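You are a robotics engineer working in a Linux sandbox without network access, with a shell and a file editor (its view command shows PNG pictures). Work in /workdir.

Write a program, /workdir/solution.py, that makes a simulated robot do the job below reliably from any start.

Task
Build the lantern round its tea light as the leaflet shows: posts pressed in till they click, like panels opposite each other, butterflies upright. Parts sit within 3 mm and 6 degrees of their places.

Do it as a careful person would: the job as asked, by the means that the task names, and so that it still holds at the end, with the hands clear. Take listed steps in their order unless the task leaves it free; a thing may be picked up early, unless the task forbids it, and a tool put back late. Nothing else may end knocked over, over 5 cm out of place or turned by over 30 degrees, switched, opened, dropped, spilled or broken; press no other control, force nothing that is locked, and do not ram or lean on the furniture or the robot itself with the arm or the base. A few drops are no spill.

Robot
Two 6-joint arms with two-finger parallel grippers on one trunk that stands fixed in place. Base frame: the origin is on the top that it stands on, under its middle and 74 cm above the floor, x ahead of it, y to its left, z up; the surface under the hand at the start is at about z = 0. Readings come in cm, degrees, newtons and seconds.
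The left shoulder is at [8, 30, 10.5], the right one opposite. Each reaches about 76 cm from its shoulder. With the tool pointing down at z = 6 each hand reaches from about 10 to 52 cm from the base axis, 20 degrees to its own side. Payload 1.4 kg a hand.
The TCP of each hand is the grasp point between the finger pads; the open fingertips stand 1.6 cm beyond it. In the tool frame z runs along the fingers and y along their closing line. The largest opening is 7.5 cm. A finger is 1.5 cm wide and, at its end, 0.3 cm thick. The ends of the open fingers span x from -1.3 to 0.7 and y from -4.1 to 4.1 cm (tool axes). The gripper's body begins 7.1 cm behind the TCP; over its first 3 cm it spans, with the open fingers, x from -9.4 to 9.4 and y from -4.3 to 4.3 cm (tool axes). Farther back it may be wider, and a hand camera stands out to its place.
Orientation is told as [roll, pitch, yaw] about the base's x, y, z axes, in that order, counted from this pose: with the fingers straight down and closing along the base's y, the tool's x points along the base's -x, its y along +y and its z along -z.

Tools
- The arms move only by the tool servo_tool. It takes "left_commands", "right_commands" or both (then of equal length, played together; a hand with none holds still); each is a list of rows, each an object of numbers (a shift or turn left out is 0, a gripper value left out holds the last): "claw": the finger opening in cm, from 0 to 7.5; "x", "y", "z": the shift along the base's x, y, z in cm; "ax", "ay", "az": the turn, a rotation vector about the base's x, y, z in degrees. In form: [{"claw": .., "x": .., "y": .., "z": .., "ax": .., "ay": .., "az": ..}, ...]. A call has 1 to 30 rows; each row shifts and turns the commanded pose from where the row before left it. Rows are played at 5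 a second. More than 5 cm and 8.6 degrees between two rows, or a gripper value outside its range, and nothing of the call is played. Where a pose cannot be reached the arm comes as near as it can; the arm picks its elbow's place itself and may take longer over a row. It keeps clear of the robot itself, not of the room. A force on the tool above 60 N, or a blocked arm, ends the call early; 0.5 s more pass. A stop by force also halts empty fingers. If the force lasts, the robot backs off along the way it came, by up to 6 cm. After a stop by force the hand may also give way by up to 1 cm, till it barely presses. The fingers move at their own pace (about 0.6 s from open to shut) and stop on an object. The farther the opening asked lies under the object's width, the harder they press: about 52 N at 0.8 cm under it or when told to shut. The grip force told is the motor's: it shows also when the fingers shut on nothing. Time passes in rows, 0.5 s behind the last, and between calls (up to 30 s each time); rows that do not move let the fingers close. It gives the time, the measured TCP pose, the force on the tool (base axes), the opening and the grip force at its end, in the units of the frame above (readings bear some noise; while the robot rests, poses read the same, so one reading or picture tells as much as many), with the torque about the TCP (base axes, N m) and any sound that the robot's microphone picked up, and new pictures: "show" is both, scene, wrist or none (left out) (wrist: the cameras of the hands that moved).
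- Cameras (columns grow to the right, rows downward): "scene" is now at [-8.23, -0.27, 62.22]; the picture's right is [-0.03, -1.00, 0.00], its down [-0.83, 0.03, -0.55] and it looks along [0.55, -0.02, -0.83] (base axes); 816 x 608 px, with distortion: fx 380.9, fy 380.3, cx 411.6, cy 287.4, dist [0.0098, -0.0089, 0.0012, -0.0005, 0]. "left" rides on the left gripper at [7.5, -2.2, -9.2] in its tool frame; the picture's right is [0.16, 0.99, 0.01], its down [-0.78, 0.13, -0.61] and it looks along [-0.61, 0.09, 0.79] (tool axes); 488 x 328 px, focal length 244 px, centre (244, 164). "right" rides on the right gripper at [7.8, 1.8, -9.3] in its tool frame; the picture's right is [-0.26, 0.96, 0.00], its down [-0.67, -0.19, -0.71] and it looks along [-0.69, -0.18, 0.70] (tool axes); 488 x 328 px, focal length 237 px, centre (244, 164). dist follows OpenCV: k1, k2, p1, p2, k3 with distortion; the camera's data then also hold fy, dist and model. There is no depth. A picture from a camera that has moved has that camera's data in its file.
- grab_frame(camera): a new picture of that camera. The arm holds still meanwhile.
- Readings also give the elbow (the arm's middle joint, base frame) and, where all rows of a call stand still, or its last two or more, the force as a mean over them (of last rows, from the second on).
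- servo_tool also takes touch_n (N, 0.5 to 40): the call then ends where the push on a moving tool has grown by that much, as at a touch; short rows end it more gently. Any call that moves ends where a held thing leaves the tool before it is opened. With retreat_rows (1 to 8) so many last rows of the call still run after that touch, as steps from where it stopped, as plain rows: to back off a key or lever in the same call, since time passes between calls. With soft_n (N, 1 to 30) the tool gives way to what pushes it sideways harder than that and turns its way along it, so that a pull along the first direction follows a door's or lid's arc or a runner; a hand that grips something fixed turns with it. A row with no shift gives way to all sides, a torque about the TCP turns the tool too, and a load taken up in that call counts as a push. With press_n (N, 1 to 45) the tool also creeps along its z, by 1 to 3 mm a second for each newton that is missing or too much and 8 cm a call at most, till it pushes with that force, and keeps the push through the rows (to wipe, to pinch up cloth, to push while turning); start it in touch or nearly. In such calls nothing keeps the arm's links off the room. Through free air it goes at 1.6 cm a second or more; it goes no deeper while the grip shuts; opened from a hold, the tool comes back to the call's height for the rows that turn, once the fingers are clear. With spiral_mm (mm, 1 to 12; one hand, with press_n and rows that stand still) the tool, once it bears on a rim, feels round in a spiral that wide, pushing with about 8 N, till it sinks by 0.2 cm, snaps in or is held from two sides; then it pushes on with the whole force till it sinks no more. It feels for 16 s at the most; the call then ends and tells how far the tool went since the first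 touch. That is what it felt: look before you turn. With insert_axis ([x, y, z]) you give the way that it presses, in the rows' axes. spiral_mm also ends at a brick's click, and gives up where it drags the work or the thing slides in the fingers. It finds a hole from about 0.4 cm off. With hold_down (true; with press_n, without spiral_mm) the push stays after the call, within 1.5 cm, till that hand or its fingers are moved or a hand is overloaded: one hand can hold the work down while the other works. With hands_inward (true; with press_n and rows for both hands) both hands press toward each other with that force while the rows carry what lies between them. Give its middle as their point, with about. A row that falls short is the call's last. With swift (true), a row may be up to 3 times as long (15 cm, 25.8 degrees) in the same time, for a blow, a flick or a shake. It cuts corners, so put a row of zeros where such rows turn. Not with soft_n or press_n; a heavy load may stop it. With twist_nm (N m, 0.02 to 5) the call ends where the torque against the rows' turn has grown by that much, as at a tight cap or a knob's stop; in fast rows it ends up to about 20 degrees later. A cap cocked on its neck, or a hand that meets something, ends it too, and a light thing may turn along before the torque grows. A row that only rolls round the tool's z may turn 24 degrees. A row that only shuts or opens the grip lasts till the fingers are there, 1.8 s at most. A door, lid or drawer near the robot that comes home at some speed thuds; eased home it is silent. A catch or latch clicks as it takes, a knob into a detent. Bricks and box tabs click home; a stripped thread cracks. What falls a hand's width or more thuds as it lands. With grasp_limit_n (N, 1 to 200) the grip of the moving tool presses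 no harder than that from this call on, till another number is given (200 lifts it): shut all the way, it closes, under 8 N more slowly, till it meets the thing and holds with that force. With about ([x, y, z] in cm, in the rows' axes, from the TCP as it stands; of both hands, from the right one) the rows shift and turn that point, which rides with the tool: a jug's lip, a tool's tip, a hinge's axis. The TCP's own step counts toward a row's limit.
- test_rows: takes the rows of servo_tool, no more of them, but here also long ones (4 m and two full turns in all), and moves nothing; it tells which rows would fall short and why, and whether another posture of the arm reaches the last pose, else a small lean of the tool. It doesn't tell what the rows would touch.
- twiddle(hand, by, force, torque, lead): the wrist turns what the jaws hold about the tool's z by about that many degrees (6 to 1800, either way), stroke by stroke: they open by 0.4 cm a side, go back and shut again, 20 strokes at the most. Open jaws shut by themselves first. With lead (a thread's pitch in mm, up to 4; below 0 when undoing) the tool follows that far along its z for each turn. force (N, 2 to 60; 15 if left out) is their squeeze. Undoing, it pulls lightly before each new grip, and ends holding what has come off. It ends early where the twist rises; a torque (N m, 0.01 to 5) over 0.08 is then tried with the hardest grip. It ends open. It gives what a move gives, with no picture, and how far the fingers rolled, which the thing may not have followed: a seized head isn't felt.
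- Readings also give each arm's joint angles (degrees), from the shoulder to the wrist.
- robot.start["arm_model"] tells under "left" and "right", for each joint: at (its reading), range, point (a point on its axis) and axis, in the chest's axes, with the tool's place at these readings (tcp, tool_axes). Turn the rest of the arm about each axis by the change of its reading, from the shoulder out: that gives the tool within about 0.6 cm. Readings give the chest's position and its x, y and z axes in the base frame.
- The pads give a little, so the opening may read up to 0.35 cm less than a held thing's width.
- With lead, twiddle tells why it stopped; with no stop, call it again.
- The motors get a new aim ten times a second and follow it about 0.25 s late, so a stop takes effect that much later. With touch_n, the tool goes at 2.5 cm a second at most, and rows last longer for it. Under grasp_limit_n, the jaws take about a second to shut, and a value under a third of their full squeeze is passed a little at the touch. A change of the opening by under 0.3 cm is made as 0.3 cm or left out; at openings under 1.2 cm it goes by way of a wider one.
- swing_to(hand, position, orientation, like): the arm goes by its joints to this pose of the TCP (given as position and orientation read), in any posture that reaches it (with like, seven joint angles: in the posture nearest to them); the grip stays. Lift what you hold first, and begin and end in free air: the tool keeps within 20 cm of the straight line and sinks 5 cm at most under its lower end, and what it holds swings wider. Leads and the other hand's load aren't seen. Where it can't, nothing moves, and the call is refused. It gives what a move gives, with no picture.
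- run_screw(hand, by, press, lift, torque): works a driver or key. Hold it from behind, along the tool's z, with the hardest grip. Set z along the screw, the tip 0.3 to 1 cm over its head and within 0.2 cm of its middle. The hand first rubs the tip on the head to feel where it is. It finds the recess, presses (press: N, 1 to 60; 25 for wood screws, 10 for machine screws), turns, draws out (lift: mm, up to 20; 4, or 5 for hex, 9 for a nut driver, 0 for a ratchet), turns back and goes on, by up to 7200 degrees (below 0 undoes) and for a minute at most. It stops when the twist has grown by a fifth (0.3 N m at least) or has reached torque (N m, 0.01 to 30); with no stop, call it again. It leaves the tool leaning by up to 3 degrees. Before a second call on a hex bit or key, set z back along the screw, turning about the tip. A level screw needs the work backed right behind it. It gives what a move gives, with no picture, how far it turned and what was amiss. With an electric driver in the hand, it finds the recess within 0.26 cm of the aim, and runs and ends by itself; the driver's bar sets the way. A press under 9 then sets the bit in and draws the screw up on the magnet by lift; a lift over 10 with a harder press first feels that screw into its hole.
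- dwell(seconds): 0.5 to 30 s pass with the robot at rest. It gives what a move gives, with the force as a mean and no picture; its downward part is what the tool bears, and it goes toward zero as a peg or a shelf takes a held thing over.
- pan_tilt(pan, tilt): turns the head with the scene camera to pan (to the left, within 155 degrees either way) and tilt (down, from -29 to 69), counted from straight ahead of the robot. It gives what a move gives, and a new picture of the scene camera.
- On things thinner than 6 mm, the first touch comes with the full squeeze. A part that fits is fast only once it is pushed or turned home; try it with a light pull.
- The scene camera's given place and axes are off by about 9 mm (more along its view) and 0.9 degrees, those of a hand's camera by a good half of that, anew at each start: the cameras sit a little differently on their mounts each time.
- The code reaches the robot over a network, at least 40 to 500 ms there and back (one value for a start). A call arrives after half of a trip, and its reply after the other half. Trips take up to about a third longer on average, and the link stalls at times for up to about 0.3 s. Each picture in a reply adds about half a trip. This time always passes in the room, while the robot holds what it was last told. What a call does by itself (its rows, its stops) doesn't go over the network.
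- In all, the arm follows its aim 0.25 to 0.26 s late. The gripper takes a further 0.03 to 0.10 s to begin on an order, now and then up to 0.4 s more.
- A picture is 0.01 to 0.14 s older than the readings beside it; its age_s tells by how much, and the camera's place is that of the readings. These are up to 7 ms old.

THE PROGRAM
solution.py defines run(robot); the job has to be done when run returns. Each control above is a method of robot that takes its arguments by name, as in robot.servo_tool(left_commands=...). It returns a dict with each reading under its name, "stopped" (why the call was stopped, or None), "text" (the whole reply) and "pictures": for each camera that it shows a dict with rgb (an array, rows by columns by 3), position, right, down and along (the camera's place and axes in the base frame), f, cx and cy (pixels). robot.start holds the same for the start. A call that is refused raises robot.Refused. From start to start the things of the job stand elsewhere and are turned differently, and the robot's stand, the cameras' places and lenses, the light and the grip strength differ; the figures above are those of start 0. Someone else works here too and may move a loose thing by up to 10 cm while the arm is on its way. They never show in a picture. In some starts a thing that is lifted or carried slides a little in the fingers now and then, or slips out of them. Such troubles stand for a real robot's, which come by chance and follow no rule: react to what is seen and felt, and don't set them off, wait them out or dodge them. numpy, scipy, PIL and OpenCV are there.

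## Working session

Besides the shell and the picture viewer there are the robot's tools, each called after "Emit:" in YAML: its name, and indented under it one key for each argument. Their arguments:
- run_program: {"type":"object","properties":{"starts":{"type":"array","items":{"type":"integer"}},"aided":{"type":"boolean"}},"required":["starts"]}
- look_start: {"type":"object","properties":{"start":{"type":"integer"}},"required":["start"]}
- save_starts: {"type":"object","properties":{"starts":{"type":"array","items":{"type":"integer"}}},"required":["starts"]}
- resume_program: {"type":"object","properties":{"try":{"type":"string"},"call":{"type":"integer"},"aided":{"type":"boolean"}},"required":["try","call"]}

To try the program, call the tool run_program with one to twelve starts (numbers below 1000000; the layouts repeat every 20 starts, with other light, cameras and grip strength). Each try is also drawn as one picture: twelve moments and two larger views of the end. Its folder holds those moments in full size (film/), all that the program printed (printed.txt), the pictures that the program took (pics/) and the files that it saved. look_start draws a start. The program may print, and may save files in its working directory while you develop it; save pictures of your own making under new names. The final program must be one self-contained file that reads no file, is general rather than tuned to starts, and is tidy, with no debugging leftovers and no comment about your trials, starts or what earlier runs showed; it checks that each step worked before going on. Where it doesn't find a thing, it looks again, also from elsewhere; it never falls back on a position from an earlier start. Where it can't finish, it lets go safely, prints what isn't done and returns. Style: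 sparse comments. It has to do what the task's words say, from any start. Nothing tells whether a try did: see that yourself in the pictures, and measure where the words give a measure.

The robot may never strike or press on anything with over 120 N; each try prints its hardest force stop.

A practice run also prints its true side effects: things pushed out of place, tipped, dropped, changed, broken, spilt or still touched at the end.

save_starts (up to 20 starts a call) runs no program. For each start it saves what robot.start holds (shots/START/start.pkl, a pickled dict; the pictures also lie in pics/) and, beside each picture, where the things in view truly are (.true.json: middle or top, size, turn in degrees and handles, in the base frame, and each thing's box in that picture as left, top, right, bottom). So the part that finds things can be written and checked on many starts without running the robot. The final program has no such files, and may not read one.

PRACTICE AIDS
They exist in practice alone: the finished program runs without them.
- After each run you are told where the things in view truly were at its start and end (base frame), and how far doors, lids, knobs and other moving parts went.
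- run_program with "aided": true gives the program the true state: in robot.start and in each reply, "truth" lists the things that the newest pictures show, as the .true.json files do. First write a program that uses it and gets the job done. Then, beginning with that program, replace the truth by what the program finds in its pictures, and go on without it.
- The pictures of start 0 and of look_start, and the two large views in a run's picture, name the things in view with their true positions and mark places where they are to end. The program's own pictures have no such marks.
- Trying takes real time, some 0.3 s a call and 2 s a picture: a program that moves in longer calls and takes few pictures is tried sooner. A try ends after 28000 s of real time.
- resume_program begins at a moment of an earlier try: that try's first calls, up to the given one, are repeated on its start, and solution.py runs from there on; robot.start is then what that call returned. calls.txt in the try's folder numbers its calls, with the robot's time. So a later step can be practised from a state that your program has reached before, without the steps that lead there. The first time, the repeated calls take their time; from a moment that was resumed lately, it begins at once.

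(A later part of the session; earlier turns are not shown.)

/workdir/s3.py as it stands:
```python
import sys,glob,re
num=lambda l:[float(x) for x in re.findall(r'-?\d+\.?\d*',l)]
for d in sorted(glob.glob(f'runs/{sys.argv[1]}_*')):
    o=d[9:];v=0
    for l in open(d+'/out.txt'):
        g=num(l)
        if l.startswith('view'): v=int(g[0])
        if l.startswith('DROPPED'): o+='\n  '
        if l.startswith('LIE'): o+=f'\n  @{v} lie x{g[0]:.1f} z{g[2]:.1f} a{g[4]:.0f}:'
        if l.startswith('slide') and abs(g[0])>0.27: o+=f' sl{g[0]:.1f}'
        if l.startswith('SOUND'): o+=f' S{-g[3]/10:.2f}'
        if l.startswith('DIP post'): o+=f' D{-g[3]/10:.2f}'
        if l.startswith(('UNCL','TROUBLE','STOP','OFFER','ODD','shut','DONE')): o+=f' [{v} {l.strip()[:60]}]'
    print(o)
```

```bash
cd /workdir && cp -r src src_v11a && ls && python3 s3.py 037 | head -150
```

```text
a1.py
a2.py
a3.py
a4.py
a5.py
a6.py
a7.py
a8.py
build.sh
dl.py
e1.py
e2.py
ed.py
final_v10.py
final_v9.py
held.pkl
lib.py
lint.py
lying.pkl
mont1.py
mont2.py
mont3.py
out.txt
pics
plot.py
posts.pkl
repro.py
runs
s1.py
s2.py
s3.py
seg.sh
shots
slides.pkl
solution.py
src
src_v1
src_v10
src_v11a
src_v2
src_v3
src_v4
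src_v5
src_v6
src_v7
src_v8
src_v9
start0
survey.py
t1.py
t10.py
t11.py
t12.py
t13.py
t14.py
t15.py
t16.py
t17.py
t18.py
t19.py
t2.py
t20.py
t21.py
t22.py
t23.py
t24.py
t25.py
t26.py
t27.py
t28.py
t29.py
t3.py
t30.py
t31.py
t32.py
t33.py
t34.py
t35.py
t36.py
t37.py
t38.py
t39.py
t4.py
t40.py
t41.py
t42.py
t43.py
t44.py
t45.py
t46.py
t47.py
t48.py
t49.py
t5.py
t50.py
t51.py
t52.py
t53.py
t54.py
t55.py
t56.py
t57.py
t58.py
t6.py
t7.py
t70.py
t71.py
t72.py
t73.pkl
t73.py
t74.py
t75.py
t76.py
t77.py
t78.py
t79.py
t8.py
t80.py
t81.py
t82.py
t9.py
unpick.pkl
v
v1.py
v2.py
v3.py
v4.py
start123 [11 shut 3.51] [17 DONE tea light 80.5] [24 shut 1.27] D0.52 [30 DONE post 173.4] [33 shut 1.27] [33 shut 0.0]
   [33 TROUBLE test drop] [41 ODD [ 0. 26.] 4.0] [45 shut 1.29] [47 TROUBLE the fallen post could not be handed over as it lay] [50 shut 1.27] [50 shut 0.0]
   [50 TROUBLE test drop] [54 TROUBLE the post is not in its place] [60 shut 1.25] [62 TROUBLE the fallen post could not be handed over as it lay] [74 ODD [-22.32 -26.  ] 3.02] [76 TROUBLE a pose is out of the right arm's reach] [82 shut 1.27] [84 TROUBLE the fallen post could not be handed over as it lay] [90 shut 1.27] [92 TROUBLE the fallen post could not be handed over as it lay] [100 ODD [-24.21 -14.  ] -2.98] [102 shut 1.27] [104 TROUBLE the fallen post could not be handed over as it lay] [111 shut 1.27] [111 OFFER left 1 0 [18. -4. 17.] 50] [114 shut 1.27] S0.12 D0.68 [123 DONE post 1118.2] [129 shut 1.29] [129 OFFER left 1 -20 [18. -4. 13.] 70] [132 shut 1.31] [132 shut 0.0]
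   [132 TROUBLE test drop] [142 shut 1.27] [142 OFFER right 1 0 [26. 12. 17.] 70] [145 shut 1.29] S-0.15 D0.40 [152 DONE post 1381.7] [159 shut 1.27] [159 OFFER left 1 -10 [18. -4. 17.] 50] [159 STOP stopped in row 8 (left hand): the held thing left the t] [159 TROUBLE the left arm was stopped on its way] [165 shut 0.0] [165 TROUBLE the fingers did not close on the fallen post] [173 shut 1.29] [173 OFFER left 1 0 [18. -4. 17.] 50] [178 TROUBLE the fingers did not close on the post] [187 shut 1.27] [187 OFFER right 1 0 [34. 12. 13.] 70] [190 shut 1.29] S0.04 D0.61 [199 DONE post 1862.4]
start124 [11 shut 3.53] [19 DONE tea light 118.9] [26 shut 1.29] D0.40 [32 DONE post 221.7] [35 shut 1.29] [35 shut 0.0]
   [35 TROUBLE test drop] [43 ODD [-25.   0.] 0.0] [46 shut 1.33] [48 TROUBLE the fallen post could not be handed over as it lay] [51 shut 1.25] [51 shut 0.0]
   [51 TROUBLE test drop] [57 shut 1.33] [59 TROUBLE the fallen post could not be handed over as it lay] [65 TROUBLE the fingers did not close on the fallen post] [68 shut 1.25] [68 shut 0.0]
   [68 TROUBLE test drop] [76 shut 1.29] [78 TROUBLE the fallen post could not be handed over as it lay] [85 shut 1.29] [85 OFFER left 1 0 [18. -4.  9.] 50] [88 shut 1.25] S0.01 D0.62 [95 DONE post 872.1] [103 ODD [-25.   0.] -3.58] [103 STOP None out of reach, approached as far as the arm can: ro] [103 TROUBLE the left arm was stopped on its way] [110 shut 1.37] [110 OFFER right 1 0 [26.  4. 17.] 70] [113 shut 1.33] S0.01 D0.49 [122 DONE post 1114.0] [130 ODD [-25.   0.] 3.27] [132 shut 1.29] [134 TROUBLE the fallen post could not be handed over as it lay] [140 shut 1.29] [140 OFFER left 1 -10 [18. -4. 17.] 70] [143 shut 1.29] sl-0.5 sl0.4 sl-0.4 sl0.4 sl-0.4 sl0.4 sl-0.4 sl0.4 sl-0.4 sl0.4 sl-0.4 sl0.4 sl-0.4 sl0.4 sl-0.4 sl0.4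 sl-0.4 sl0.4 sl-0.4 sl0.4 sl-0.4 sl0.4 sl-0.4 sl0.4 sl-0.4 sl0.4 sl-0.4 sl0.4 [175 TROUBLE the post does not go in] sl-0.4 sl0.4 sl-0.4 sl0.4 sl-0.4 sl0.4 sl-0.4 sl0.4 sl-0.4 sl0.4 sl-0.4 sl0.4 sl-0.4 sl0.4 sl-0.4 sl0.4 sl-0.4 sl0.4 sl-0.4 sl0.4 sl-0.4 sl0.4 sl-0.4 sl0.4 sl-0.4 sl0.4 sl-0.4 sl0.4 [210 TROUBLE the post does not go in] [215 shut 1.25] S-0.12 D0.29 [223 DONE post 1954.3]
start129 [11 shut 3.72] [17 DONE tea light 84.8] [20 shut 1.32] D0.02 D0.71 [32 DONE post 266.3] [35 shut 1.32] [35 shut 0.0]
   [35 TROUBLE test drop] [47 shut 1.32] S0.10 D0.59 [54 DONE post 427.6] [57 shut 1.32] [57 shut 0.0]
   [57 TROUBLE test drop] [70 TROUBLE the fallen post is not to be found] [73 shut 1.32] [73 shut 0.0]
   [73 TROUBLE test drop] [79 shut 1.32] S0.06 D0.36 [86 DONE post 663.8] [94 ODD [24.21 14.  ] -3.36] [96 shut 1.36] [98 TROUBLE the fallen post could not be handed over as it lay] [107 shut 1.36] [107 OFFER right 1 0 [18.  4. 17.] 50] [110 shut 1.36] S0.00 D0.45 [117 DONE post 941.3]
start134 [11 shut 3.51] [18 DONE tea light 90.7] [21 shut 1.27] S-0.02 D0.51 [30 DONE post 200.0] [33 shut 1.27] [33 shut 0.0]
   [33 TROUBLE test drop] [37 TROUBLE the post is not in its place] [38 TROUBLE no arm can bring the post to its place] [51 ODD [  0. -26.] -0.41] [53 shut 1.71] [53 TROUBLE the fingers did not close on the fallen post] [60 shut 1.27] [60 OFFER right 1 10 [18.  4. 13.] 50] [63 shut 1.28] S0.09 D0.39 [70 DONE post 575.4] [73 shut 1.27] [73 shut 0.0]
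   [73 TROUBLE test drop] [81 ODD [24.21 14.  ] 3.84] [83 TROUBLE a pose is out of the left arm's reach] [88 shut 1.27] [88 shut 0.0]
   [88 TROUBLE test drop] [94 shut 1.28] [94 OFFER left -1 0 [ 34. -12.  17.] 50] [97 shut 1.27] S0.10 D0.70 [105 DONE post 893.9] [113 ODD [  0. -26.] 3.2] [115 shut 1.34] [117 TROUBLE the fallen post could not be handed over as it lay] [123 shut 1.27] [123 OFFER left 1 0 [18. -4. 17.] 50] [126 shut 1.29] S0.10 D0.48 [135 DONE post 1186.0]
start135 [11 shut 3.49] [18 DONE tea light 94.2] [21 shut 1.26] D0.84 [26 DONE post 159.4] [29 shut 1.26] [29 shut 0.0]
   [29 TROUBLE test drop] [41 ODD [ 24.21 -14.  ] -2.67] [43 shut 1.22] [45 TROUBLE the fallen post could not be handed over as it lay] [48 shut 1.26] [48 shut 0.0]
   [48 TROUBLE test drop] [56 ODD [  0. -26.] 0.0] [58 shut 1.26] [60 STOP stopped in row 7 (right hand): the force on the tool pa] [60 STOP stopped in row 1 (right hand): the held thing left the ] [60 TROUBLE the fallen post could not be handed over as it lay] [67 TROUBLE the fingers did not close on the fallen post] [71 shut 1.22] [71 shut 0.0]
   [71 TROUBLE test drop] [77 shut 1.26] [77 OFFER right 1 -20 [18.  4. 13.] 70] [81 shut 1.3] S-0.27 D0.12 [89 STOP stopped in row 5 (left hand): the arm was blocked; the ] [90 UNCLICKED 0.0 0.54] S-0.24 D-0.23 D-0.23 S-0.19 D0.22 [108 DONE post 1027.9] [116 ODD [-24.21  14.  ] 4.16] [118 TROUBLE the fingers did not close on the fallen post] [136 shut 1.22] [138 TROUBLE the fallen post could not be handed over as it lay] [147 shut 1.26] [149 TROUBLE the fallen post could not be handed over as it lay] [156 shut 1.26] [156 OFFER right 1 0 [18.  4. 13.] 70] [159 shut 1.26] S0.01 D0.28 [166 DONE post 1639.7] [181 TROUBLE the fallen post is not to be found] [200 TROUBLE the fallen post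 is not to be found] [207 TROUBLE the fallen post lies where it cannot be picked up] [216 TROUBLE the fallen post lies where it cannot be picked up] [231 TROUBLE the fallen post is not to be found] [246 TROUBLE the fallen post is not to be found] [255 shut 1.15] [257 TROUBLE the fallen post could not be handed over as it lay] [264 shut 1.26] [267 TROUBLE the base is not to be found] [270 TROUBLE the base is not to be found] [273 TROUBLE the base is not to be found] [276 TROUBLE the base is not to be found] [281 shut 1.22] [284 TROUBLE the base is not to be found] [287 TROUBLE the base is not to be found]
start147 [10 TROUBLE the tea light is no longer where it was] [14 shut 3.43] [20 DONE tea light 92.5] [23 shut 1.22] S-0.12 D0.51 [33 DONE post 183.3] [36 shut 1.22] [36 shut 0.0]
   [36 TROUBLE test drop] [40 TROUBLE the post is not in its place] [41 TROUBLE no arm can bring the post to its place] [53 ODD [-0. 26.] 0.0] [55 shut 0.61] [55 TROUBLE the fingers did not close on the fallen post] [62 shut 1.26] [62 OFFER right -1 0 [18. -4. 13.] 50] [65 shut 1.26] S0.03 D0.84 [76 DONE post 498.9] [79 shut 1.22] [79 shut 0.0]
   [79 TROUBLE test drop] [87 shut 1.22] S-0.13 D0.33 [95 DONE post 635.1] [98 shut 1.22] [98 shut 0.0]
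   [98 TROUBLE test drop] [106 ODD [-22.32 -26.  ] 0.09] [108 shut 1.22] [110 TROUBLE the fallen post could not be handed over as it lay] [118 shut 1.26] [118 OFFER left -1 0 [ 18. -12.  17.] 50] [120 TROUBLE the post is no longer where it was] [129 shut 1.22] [129 OFFER right -1 0 [26. 12. 17.] 50] [132 shut 1.22] S0.12 D0.71 [142 DONE post 1096.5]
```

```bash
cd /workdir && wc -l src/*.py && cat seg.sh v1.py s3.py build.sh
```

```text
   288 src/arm.py
   164 src/calib.py
    36 src/dev.py
    22 src/drop1.py
    16 src/drop2.py
    30 src/drop3.py
    49 src/ex1.py
    55 src/ex2.py
    57 src/ex3.py
    12 src/ex4.py
   125 src/exA.py
   127 src/fit.py
   803 src/job.py
   159 src/kin.py
    23 src/kin0.py
     4 src/m1.py
    63 src/m2.py
   128 src/m3.py
    26 src/off1.py
   569 src/things.py
   201 src/view.py
  2957 total
#!/bin/bash
# seg.sh run from to [exclude-pattern]
awk "/^view $2 /{p=1} /^view $3 /{p=0} p" runs/$1/out.txt | grep -v "^play${4:+\\|$4}" | sed -E 's/ +/ /g; s/\[ /[/g' | cut -c1-130 | awk '/^view/{printf "\n%s%s%s ",$2,substr($3,1,1),($4=="True"?"":"?");next} {printf "%s; ",$0}'; echo
from lib import *
# usage: v1.py rundir i j k ... : montage of logged views with the models drawn in
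def draw(o,k=1.6):
    v=mk(o);segs=[]
    cls={c.__name__:c for c in (Leaflet,Lantern,Rack,Post,TeaLight,Roof)}
    for c,n,T,kk,w in o['things']:
        t=Panel(T,kk,n.split()[-2]) if 'Panel' in c else cls[c.replace('Lying','')](T,kk)
        if 'Lying' in c: t=t.fallen()
        for f,e in t.edges(apply(inv(T),v.eye)/kk):
            e=apply(T,e*kk)
            segs+=[s[:2] for s in e if ((s[:2]-v.eye)@v.T[:3,2]>1).all()]
    return crop(v,(v.w/2,v.h/2),v.w/2,v.h/2,k*488/v.w,segs)
if __name__=='__main__':
    L=pickle.load(open(f'runs/{sys.argv[1]}/log.pkl','rb'))
    ims=[cv2.resize(draw(L[int(i)]),(640,430)) for i in sys.argv[2:]]
    for im,i in zip(ims,sys.argv[2:]): cv2.putText(im,i,(5,25),0,0.9,(0,255,255),2)
    while len(ims)%2 and len(ims)>1: ims.append(ims[0]*0)
    cv2.imwrite('v/a.png',np.vstack([np.hstack(ims[i:i+2]) for i in range(0,len(ims),2)]))
import sys,glob,re
num=lambda l:[float(x) for x in re.findall(r'-?\d+\.?\d*',l)]
for d in sorted(glob.glob(f'runs/{sys.argv[1]}_*')):
    o=d[9:];v=0
    for l in open(d+'/out.txt'):
        g=num(l)
        if l.startswith('view'): v=int(g[0])
        if l.startswith('DROPPED'): o+='\n  '
        if l.startswith('LIE'): o+=f'\n  @{v} lie x{g[0]:.1f} z{g[2]:.1f} a{g[4]:.0f}:'
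        if l.startswith('slide') and abs(g[0])>0.27: o+=f' sl{g[0]:.1f}'
        if l.startswith('SOUND'): o+=f' S{-g[3]/10:.2f}'
        if l.startswith('DIP post'): o+=f' D{-g[3]/10:.2f}'
        if l.startswith(('UNCL','TROUBLE','STOP','OFFER','ODD','shut','DONE')): o+=f' [{v} {l.strip()[:60]}]'
    print(o)
#!/bin/bash
cd /workdir
cat src/{kin,view,calib,fit,things,arm,job}.py > /tmp/all.py
if [ "$1" = final ]; then grep -vE '^\s*trace(_[a-z]+)?\(' /tmp/all.py > solution.py; else cat /tmp/all.py src/dev.py ${1:+src/$1.py} > solution.py; fi
python3 -c "import solution" && wc -l solution.py
```

```bash
cd /workdir && sed -n 1,420p src/job.py
```

```text
# ---------------------------------------------------------------- knowing the bench

MIDDLE = np.array([28.0, 0, 0])
TABLE = (shift([25, 0, -5]), np.array([100, 100, 5]))
TOUCH = (1.2, 1.8, 2.3, 2.3)


def poised(grip):
    """The grip, drawn back to just above the part."""
    return shift(Z * (2.5 - grip[2, 3])) @ grip


def above(boxes, level):
    """The boxes that stand out over the table and over this level."""
    return [(T, half) for T, half in boxes if T[2, 3] + np.abs(T[2, :3]) @ half > max(level, 0.1)]


class Bench:
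    """Where the things are, and the ways to look at them."""

    def __init__(self, robot):
        self.robot, self.things, self.close_ups = robot, [], []
        self.lantern, self.rack, self.tea_light, self.roof = (
            kind(np.eye(4), 1.0) for kind in (Lantern, Rack, TeaLight, Roof))
        self.busy = self.held = None
        self.hold = np.eye(4)
        view = View(robot.grab_frame(camera="scene")["pictures"]["scene"])
        for pan, tilt in ((0, 56), (12, 62), (-12, 50), (0, 66)):
            grid = Grid(view)
            self.mat = upright([0, 0, 0], grid.heading())
            found = grid.locate(inv(self.mat) @ view.T)
            if found:
                break
            view = View(robot.pan_tilt(pan=pan, tilt=tilt)["pictures"]["scene"])
        else:
            raise Failed("the cutting mat is not to be seen")
        self.head = self.mat @ found[0]
        self.arms = [Arm(robot, hand, self.mat) for hand in SIDE]

    def overview(self):
        view = View(self.robot.grab_frame(camera="scene")["pictures"]["scene"])
        view.T = self.head
        trace_view(None, view)
        return view

    def boxes(self, but=None, margin=0.0):
        things = [thing for whole in self.things if whole is not but for thing in (whole, *whole.parts)]
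        return [box for thing in things if thing is not but for box in thing.boxes(margin)]

    def obstacles(self, arm, but=None, later=False):
        """What the arm has to keep clear of, now or later, once the other one is parked."""
        other = self.other(arm)
        return [*self.boxes(but), *other.boxes(other.parked if later or other is self.busy else None), *arm.mast, TABLE]

    def standing(self, margin):
        return [box for whole in self.things for part in whole.parts for box in part.boxes(margin)]

    def forget(self, part):
        for group in (self.things, self.rack.parts, self.lantern.parts):
            if part in group:
                group.remove(part)

    @property
    def free_arms(self):
        return [self.busy] if self.held else [arm for arm in self.arms if not arm.offers]

    def other(self, arm):
        return self.arms[arm is self.arms[0]]

    def park(self, arm):
        if norm(gap(arm.parking, arm.tool)[:3]) > 3 and not arm.offers:
            arm.travel(arm.parking, self.obstacles(arm))

    def engage(self, arm):
        """Clears the other arm out of the way, and calibrates this one on first use."""
        if arm is not self.busy:
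            self.park(self.other(arm))
            self.busy = arm
        for turn in (0, 55, -55, 20, -25, 40, -40, 0):
            if arm.model.ready:
                return
            arm.travel(self.vantage(arm, apply(self.lantern.T, Z * BASE_TOP), 27, turn, 15, 5), self.obstacles(arm))
            if not arm.look(self.landmark).located:
                self.find_lantern()
        raise Failed(f"the {arm.hand} camera does not find the base")

    def landmark(self, view):
        """By how many grid cells a view has to be shifted to agree with the base's known place."""
        start = self.lantern.scan(view, 7, [0])[0][1]
        fit = self.lantern.fit([view], start)
        off = (self.lantern.T[:3, 3] - fit.T[:3, 3]) @ self.mat[:3, :3]
        trace("landmark", off, fit.share, fit.count)
        if fit.share < 0.6 or norm(wrap(off, PITCH)) > 0.4:
            return None
        self.close_ups.append(view)
        return self.mat[:3, :3] @ (off - wrap(off, PITCH))

    def vantage(self, arm, point, distance, turn=0, lean=5, room=2.5):
        """A pose from which the hand's camera looks down on the point, past what the hand holds; or None."""
        mount, boxes = arm.model.mount, self.obstacles(arm)
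        rays = [mount[:3, :3] @ arm.lens.bearings([arm.lens.w * share, arm.lens.h / 3.8])
                for share in (self.held.windows if self.held else (0.5,))]
        if not rays:
            rays, lean = [unit(apply(self.hold, self.held.cue) - mount[:3, 3])], np.degrees(np.arcsin(self.hold[2, 0]))
        ways = [(abs(a) / 25 + abs(b) / 10 + abs(c) / 3, a, b, c) for a in (0, 25, -25, 50, -50, 80, -80, 110, -110)
                for b in (0, 10, -10, 20, -20, 30, -30, -42) for c in (0, 3, -3, 7, 12)]
        best = (1.0, None)
        for (_, a, b, c), ray in product(sorted(ways), rays):
            T = tool_pose(point, arm.bearing(point) + turn + a, lean + b)
            T = T @ shift(-mount[:3, 3] - ray * (distance + c))
            q = arm.model.joints(T)
            if joint_room(q) > 3 and abs(q[0]) < 115:
                best = max(best, (arm.room(q, boxes), T), key=first)
                if best[0] > room:
                    break
        return best[1]

    def close_up(self, point, distance, turn=0, arm=None):
        favoured = arm or self.arms[int(point[1] < 0)]
        for arm in sorted(self.free_arms, key=lambda arm: arm is not favoured):
            if self.vantage(arm, point, distance, turn) is not None:
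                self.engage(arm)
                arm.travel(self.vantage(arm, point, distance, turn), self.obstacles(arm))
                return arm.look()
        raise Failed("no hand camera can get a view")

    def outlooks(self):
        """Views of the whole bench, from ever more places."""
        yield self.overview()
        for arm in self.arms:
            self.park(arm)
        yield self.overview()
        if not self.held and any(arm.model.ready for arm in self.arms):
            spots = MIDDLE + [[-8, -22, 0], [7, -24, 0], [-8, 0, 0], [10, -4, 0], [-6, 20, 0], [8, 16, 0]]
            for spot in (self.lantern.T[:3, 3], *spots):
                if self.in_sight(spot, 30):
                    yield self.close_up(spot, 30)

    def in_sight(self, point, distance, turn=0):
        return any(self.vantage(arm, point, distance, turn) is not None for arm in self.free_arms)

    def candidates(self, thing, view):
        """The likeliest places of the thing; only what was dropped may lie on or against another thing."""
        leaflets = [other for other in self.things if isinstance(other, Leaflet)]
        others, least = self.boxes(thing), thing.likely
        if isinstance(thing, Part) and thing.origin is not None:
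            view.cover(self.standing(0.15) + [box for leaflet in leaflets for box in leaflet.boxes()])
            others, least = [], 0.9 * least
        found = thing.scan(view, 38, count=12, T=upright(MIDDLE + Z * thing.level * thing.k, heading(thing.T)))
        found = [(score, T) for score, T in found if clearance(T[None, :3, 3] * [1, 1, 0.4], others)[0] > 1.5
                 and all(apply(inv(leaflet.T), T[:3, 3])[0] < 0 for leaflet in leaflets)]
        trace("candidates", thing.name, [(round(float(s), 2), *T[:2, 3].round().tolist()) for s, T in found[:4]])
        return [T for score, T in found[:4] if score > least]

    def find_lantern(self):
        for view in self.outlooks():
            for T in self.candidates(self.lantern, view):
                fit = self.lantern.fit([view], T, scaling=1e-5 if self.close_ups else 0.04)
                trace("lantern", fit.share, fit.count, fit.k)
                if fit.share > 0.72:
                    self.lantern.move(fit.T)
                    self.lantern.k = fit.k
                    return
        raise Failed("the base is not to be found")

    def find_rack(self):
        for view in self.outlooks():
            for T in self.candidates(self.rack, view):
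                self.rack.move(T)
                return view
        raise Failed("the rack is not to be found")

    def find_loose(self, *guises):
        """Finds a part that may be anywhere, makes sure of it from close by, and gives the guise that fits."""
        for view in self.outlooks():
            for part in guises:
                found = [T for T in self.candidates(part, view) if part.plausible(view, T, self.standing(0.05))]
                for part.T in found[:2]:
                    self.forget(part)
                    self.things.append(part)
                    middle = part.T[:3, 3] - Z * min(part.height / 2, 2.7)
                    for turn in (30, -30):
                        if self.in_sight(middle, 23, turn):
                            part.sighting = self.close_up(middle, 23, turn)
                            if part.spot(part.sighting, 3, self.standing(0.05)):
                                return part
                    self.forget(part)
        guises[0].needed = min(guises[0].needed, 0.72)
        raise Failed(f"the {guises[0].name} is not to be found")

    def survey(self):
        leaflet = Leaflet(shift(MIDDLE + X * 17))
        score, leaflet.T = leaflet.scan(self.overview(), 24)[0]
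        if score > leaflet.likely:
            self.things.append(leaflet)
        self.find_lantern()
        self.things.append(self.lantern)
        self.resize(self.lantern.k)
        self.rack.stock(self.find_rack())
        self.things.append(self.rack)
        for self.roof.T in self.candidates(self.roof, self.overview())[:1]:
            self.things.append(self.roof)
        self.engage(self.arms[1])
        self.resize(self.lantern.fit(self.close_ups[-3:], self.lantern.T, scaling=0.02).k)

    def resize(self, k):
        trace("scale", self.lantern.k, k, [part.name for part in self.rack.parts])
        for thing in (self.lantern, self.rack, self.tea_light, self.roof, *self.rack.parts):
            thing.T[2, 3] *= k / thing.k
            thing.k = k

    def track(self, view, hiding=(), least=0.0):
        """Follows the lantern's small shifts, if over the least; tells whether the view shows it about there."""
        lantern = self.lantern
        start = upright(lantern.T[:3, 3] * [1, 1, 0], heading(lantern.T))
        spread = (0.3, 0.3, 0.002 if view.located else 0.1, 0.01, 0.01, 1.5)
        hiding = [*self.boxes(lantern, 0.1), *hiding]
        fit = lantern.fit([view], start, hiding, spread, (5, 3, 2, 1.5, 1.5))
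        if fit.share < 0.6:
            start = lantern.scan(view, 2, range(-8, 9, 2), T=start)[0][1]
            fit = best_fit([fit, lantern.fit([view], start, hiding, spread)])
        off = gap(fit.T, lantern.T)
        trace("track", view.located, fit.share, fit.count, off[[0, 1, 2, 5]])
        if fit.share < 0.5 or fit.count < 20:
            return False
        if norm(off * [1, 1, 0, 0, 0, 0.1]) >= least:
            lantern.move(fit.T)
        return True

    def in_the_way(self, tool, margin=0.15):
        return self.held.boxes(margin, tool @ self.hold) if self.held else []


# ---------------------------------------------------------------- building


class Builder(Bench):
    """Takes the parts, one by one, and builds them in.

    A grip is the tool's pose in the part's frame, and a seat the part's pose in the lantern's frame.
    The held part's pose in the tool's frame is grasp when it is taken, and hold as it was last seen.
    """

    def __init__(self, robot):
        super().__init__(robot)
        self.grasp, self.slid, self.placed = self.hold, 0.0, None

    def strain(self, arm, poses, boxes, openings):
        """How awkward these poses are for the arm."""
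        joints = [arm.model.joints(T) for T in poses]
        free = min(map(joint_room, joints))
        room = min(arm.room(q, boxes, openings, False) for q in joints) if free > 2.5 else 0
        if room < 0.15:
            return np.inf
        stretch = norm(poses[0][:2, 3] - [6, 30 * arm.side]) / 40
        refusals = sum(np.exp(-(norm(joints[0] - q) / 10) ** 2) for q in arm.refused)
        return 0.06 * max(0, 9 - free) ** 2 + 10 * max(0, 0.9 - room) ** 2 + stretch ** 2 + refusals

    def facing(self, arm, part, grip, seat):
        """The best of the seat's like turns, with its cost."""
        boxes, rise = self.obstacles(arm, part, later=True), max(2.5 - grip[2, 3], part.rise + 1.5)
        ways = []
        for turn, early in product(part.alike, part.glides):
            T = self.lantern.T @ seat @ turn @ grip
            cost = self.strain(arm, [shift(Z * early) @ T, shift(Z * rise) @ T], boxes, (part.width, part.opening))
            if cost < np.inf and isinstance(part, Post):
                cost += 2 * arm.hampered(T, (inv(grip) @ part.foot)[:3, 3])
            ways.append((cost + early + (early > 0), seat @ turn, joint_room(arm.model.joints(T))))
        return min(ways, key=lambda way: (way[0], -way[2]))[:2]

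    def taking(self, arm, part, grip, boxes):
        """The best of the part's like turns to take it by, with its cost."""
        ways = [(self.strain(arm, [part.T @ turn @ G for G in (grip, poised(grip))], boxes, [part.opening]), turn)
                for turn in part.alike]
        return min(ways, key=first)

    def plan(self, part, seat, arms=None, extra=()):
        """The cost, arm, turn of the part's frame and grip that leave the most room."""
        best = (np.inf,)
        for arm in arms or self.free_arms:
            boxes = [*self.obstacles(arm, part), *extra]
            for effort, grip in sorted(part.grips(), key=first):
                effort += 0.7 * (arm is not self.busy)
                corners = apply(inv(grip), part.outline())
                if effort > best[0] or corners[:, 2].min() < -6.2 or not arm.frames(apply(inv(grip), part.cue), 22):
                    continue
                cost, turn = self.taking(arm, part, grip, boxes)
                if effort + cost < best[0]:
                    cost += effort + self.facing(arm, part, grip, seat)[0]
                    best = min(best, (cost, arm, turn, grip), key=first)
        return best

    def choose(self, parts, seat):
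        """The arm, part and grip for the seat; planned anew if that arm has yet to be calibrated."""
        for _ in range(2):
            plan, part = min(((self.plan(part, seat), part) for part in parts), key=lambda p: p[0][0])
            if len(plan) == 1:
                raise Failed(f"no arm can bring the {part.name} to its place")
            _, arm, turn, grip = plan
            ready = arm.model.ready
            self.engage(arm)
            if ready:
                break
        trace("PLAN", part.name, plan[0], arm.hand, grip[:3, 3], np.degrees(np.arcsin(grip[0, 2])))
        part.T = part.T @ turn
        return arm, part, grip

    def approach(self, arm, part, grip):
        """Sets the open fingers round the part, once the camera has seen it there; tells whether they got there."""
        arm.claw = part.opening
        for _ in range(3):
            arm.travel(part.T @ poised(grip), self.obstacles(arm))
            if not part.confirm(arm.look(), self.boxes(part, 0.05)) and not isinstance(part, LyingPost):
                if isinstance(part, TeaLight):
                    self.forget(part)
                raise Failed(f"the {part.name} is no longer where it was")
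            miss = gap(part.T @ poised(grip), arm.tool)
            if norm(miss[:2]) < 0.8 and norm(miss[3:]) < 5:
                break
        arm.trim(part.T @ poised(grip), Z, (0.12, 0.12, 0.3, 1, 1, 1))
        arm.line(part.T @ grip, 0.3)
        arm.look()
        arm.trim(part.T @ grip, Z, (0.06, 0.06, 0.12, 0.6, 0.6, 0.8))
        trace("at", gap(part.T @ grip, arm.tool))
        if norm(gap(part.T @ grip, arm.tool)[:3]) > 0.5:
            return False
        if isinstance(part, Lying):
            arm.nod(TOUCH)
        return True

    def take(self, arm, part, grip):
        if self.approach(arm, part, grip):
            arm.grip(0, part.squeeze)
        if abs(arm.opening - part.width * part.k) > 0.4:
            self.let_go(arm, part)
            raise Failed(f"the fingers did not close on the {part.name}")
        hold = inv(arm.tool) @ part.T
        across, upward = Y * np.sign(hold[1, 1]), unit(hold[:3, 2] * [1, 0, 1])
        self.hold = self.grasp = pose(np.array([np.cross(across, upward), across, upward]).T, hold[:3, 3] * [1, 0, 1])
        self.held, self.slid, arm.heard, arm.load = part, 0.0, "", apply(self.hold, part.outline())
        if self.other(arm).offers:
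            self.release(self.other(arm))
        else:
            part.origin = part.T
        self.forget(part)
        if part.origin is part.T and not arm.line(shift(Z * part.lift) @ arm.tool):
            raise Failed(f"the {part.name} did not come up")

    def let_go(self, arm, part):
        arm.relax()
        arm.grip(part.opening)
        self.held, arm.load = None, np.zeros((0, 3))
        arm.line(shift(part.T[:3, 2] * max(1.5, 2.5 - (inv(part.T) @ arm.tool)[2, 3])) @ arm.tool)

    def hang(self, arm, T):
        self.held.T, self.hold = T, inv(arm.tool) @ T
        arm.load = apply(self.hold, self.held.outline())
        slid = (inv(self.grasp) @ self.hold)[2, 3]
        if abs(slid - self.slid) > 0.2:
            self.slid = slid

    def gauge(self, arm, part, view, afar=False):
        """Measures how the part sits between the fingers; tells whether that is known now."""
        part.T = view.tool @ self.grasp @ shift(Z * self.slid)
        if isinstance(part, Post):
            slide = min(part.held().slide(view), max(-self.slid, 0))
            trace("slide", slide)
            if abs(slide) > (0.15 if afar else 0.27):
                self.hang(arm, part.T @ shift(Z * slide))
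            # Near the base the post mirrors it, and its tip does not stand out.
            if not afar:
                return abs(slide) <= 0.27
        fit = part.held().in_hand(view, self.boxes(margin=0.05))
        trace("gauge", fit.share, fit.count, gap(inv(view.tool @ self.hold) @ fit.T, np.eye(4)))
        if fit.share < 0.55 or fit.count < 10:
            return False
        self.hang(arm, fit.T)
        return True

    def inspect(self, arm, part):
        """Looks from well above at the lantern, and at the held part against it."""
        for turn in (0, 0, 30, -30):
            view = self.close_up(apply(self.lantern.T, Z * 2.9), part.afar, turn, arm)
            if not self.track(view, self.in_the_way(view.tool)):
                self.find_lantern()
            elif self.gauge(arm, part, view, afar=True):
                return
        raise Failed(f"the {part.name} is not to be seen in the fingers")

    def watch(self, arm, part):
        """Looks where the lantern is; tells whether it is known how the part sits in the fingers."""
        view = arm.look()
        if arm.opening < 0.3 * part.width:
            raise Failed(f"the {part.name} has slipped out")
        if not (self.track(view, self.in_the_way(view.tool))
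                or self.track(self.overview(), self.in_the_way(view.tool, 0.3) + arm.boxes(), 0.17)):
            raise Failed("the lantern is no longer where it was")
        return self.gauge(arm, part, view)

    def hover(self, arm, part, target):
        """Brings the part's foot to the target, given in the lantern's frame; false if the part's hold is in doubt."""
        def goal(height=0.0):
            return shift(Z * height) @ self.lantern.T @ target @ inv(self.hold @ part.foot)

        if norm(gap(goal(0.5), arm.tool)[:3]) > 1.5:
            height = next((z for z in (1.5, 1.0) if joint_room(arm.model.joints(goal(z))) > 1), 0.5)
            arm.travel(goal(height), self.obstacles(arm))
            if not self.watch(arm, part):
                return False
        for _ in range(5):
            foot = self.hold @ part.foot
            miss = gap(goal() @ foot, arm.tool @ foot)
            if (np.abs(miss) < 1.5 * np.array(part.leeway)).all():
                break
            if norm(miss[:3]) > 0.5 or norm(miss[3:]) > 2 or miss[2] > 0.2:
                arm.line(goal(0.25))
            arm.trim(goal(), foot[:3, 3], part.leeway)
            if not self.watch(arm, part):
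                return False
        return norm(gap(goal() @ foot, arm.tool @ foot)[:2]) < 0.2
```

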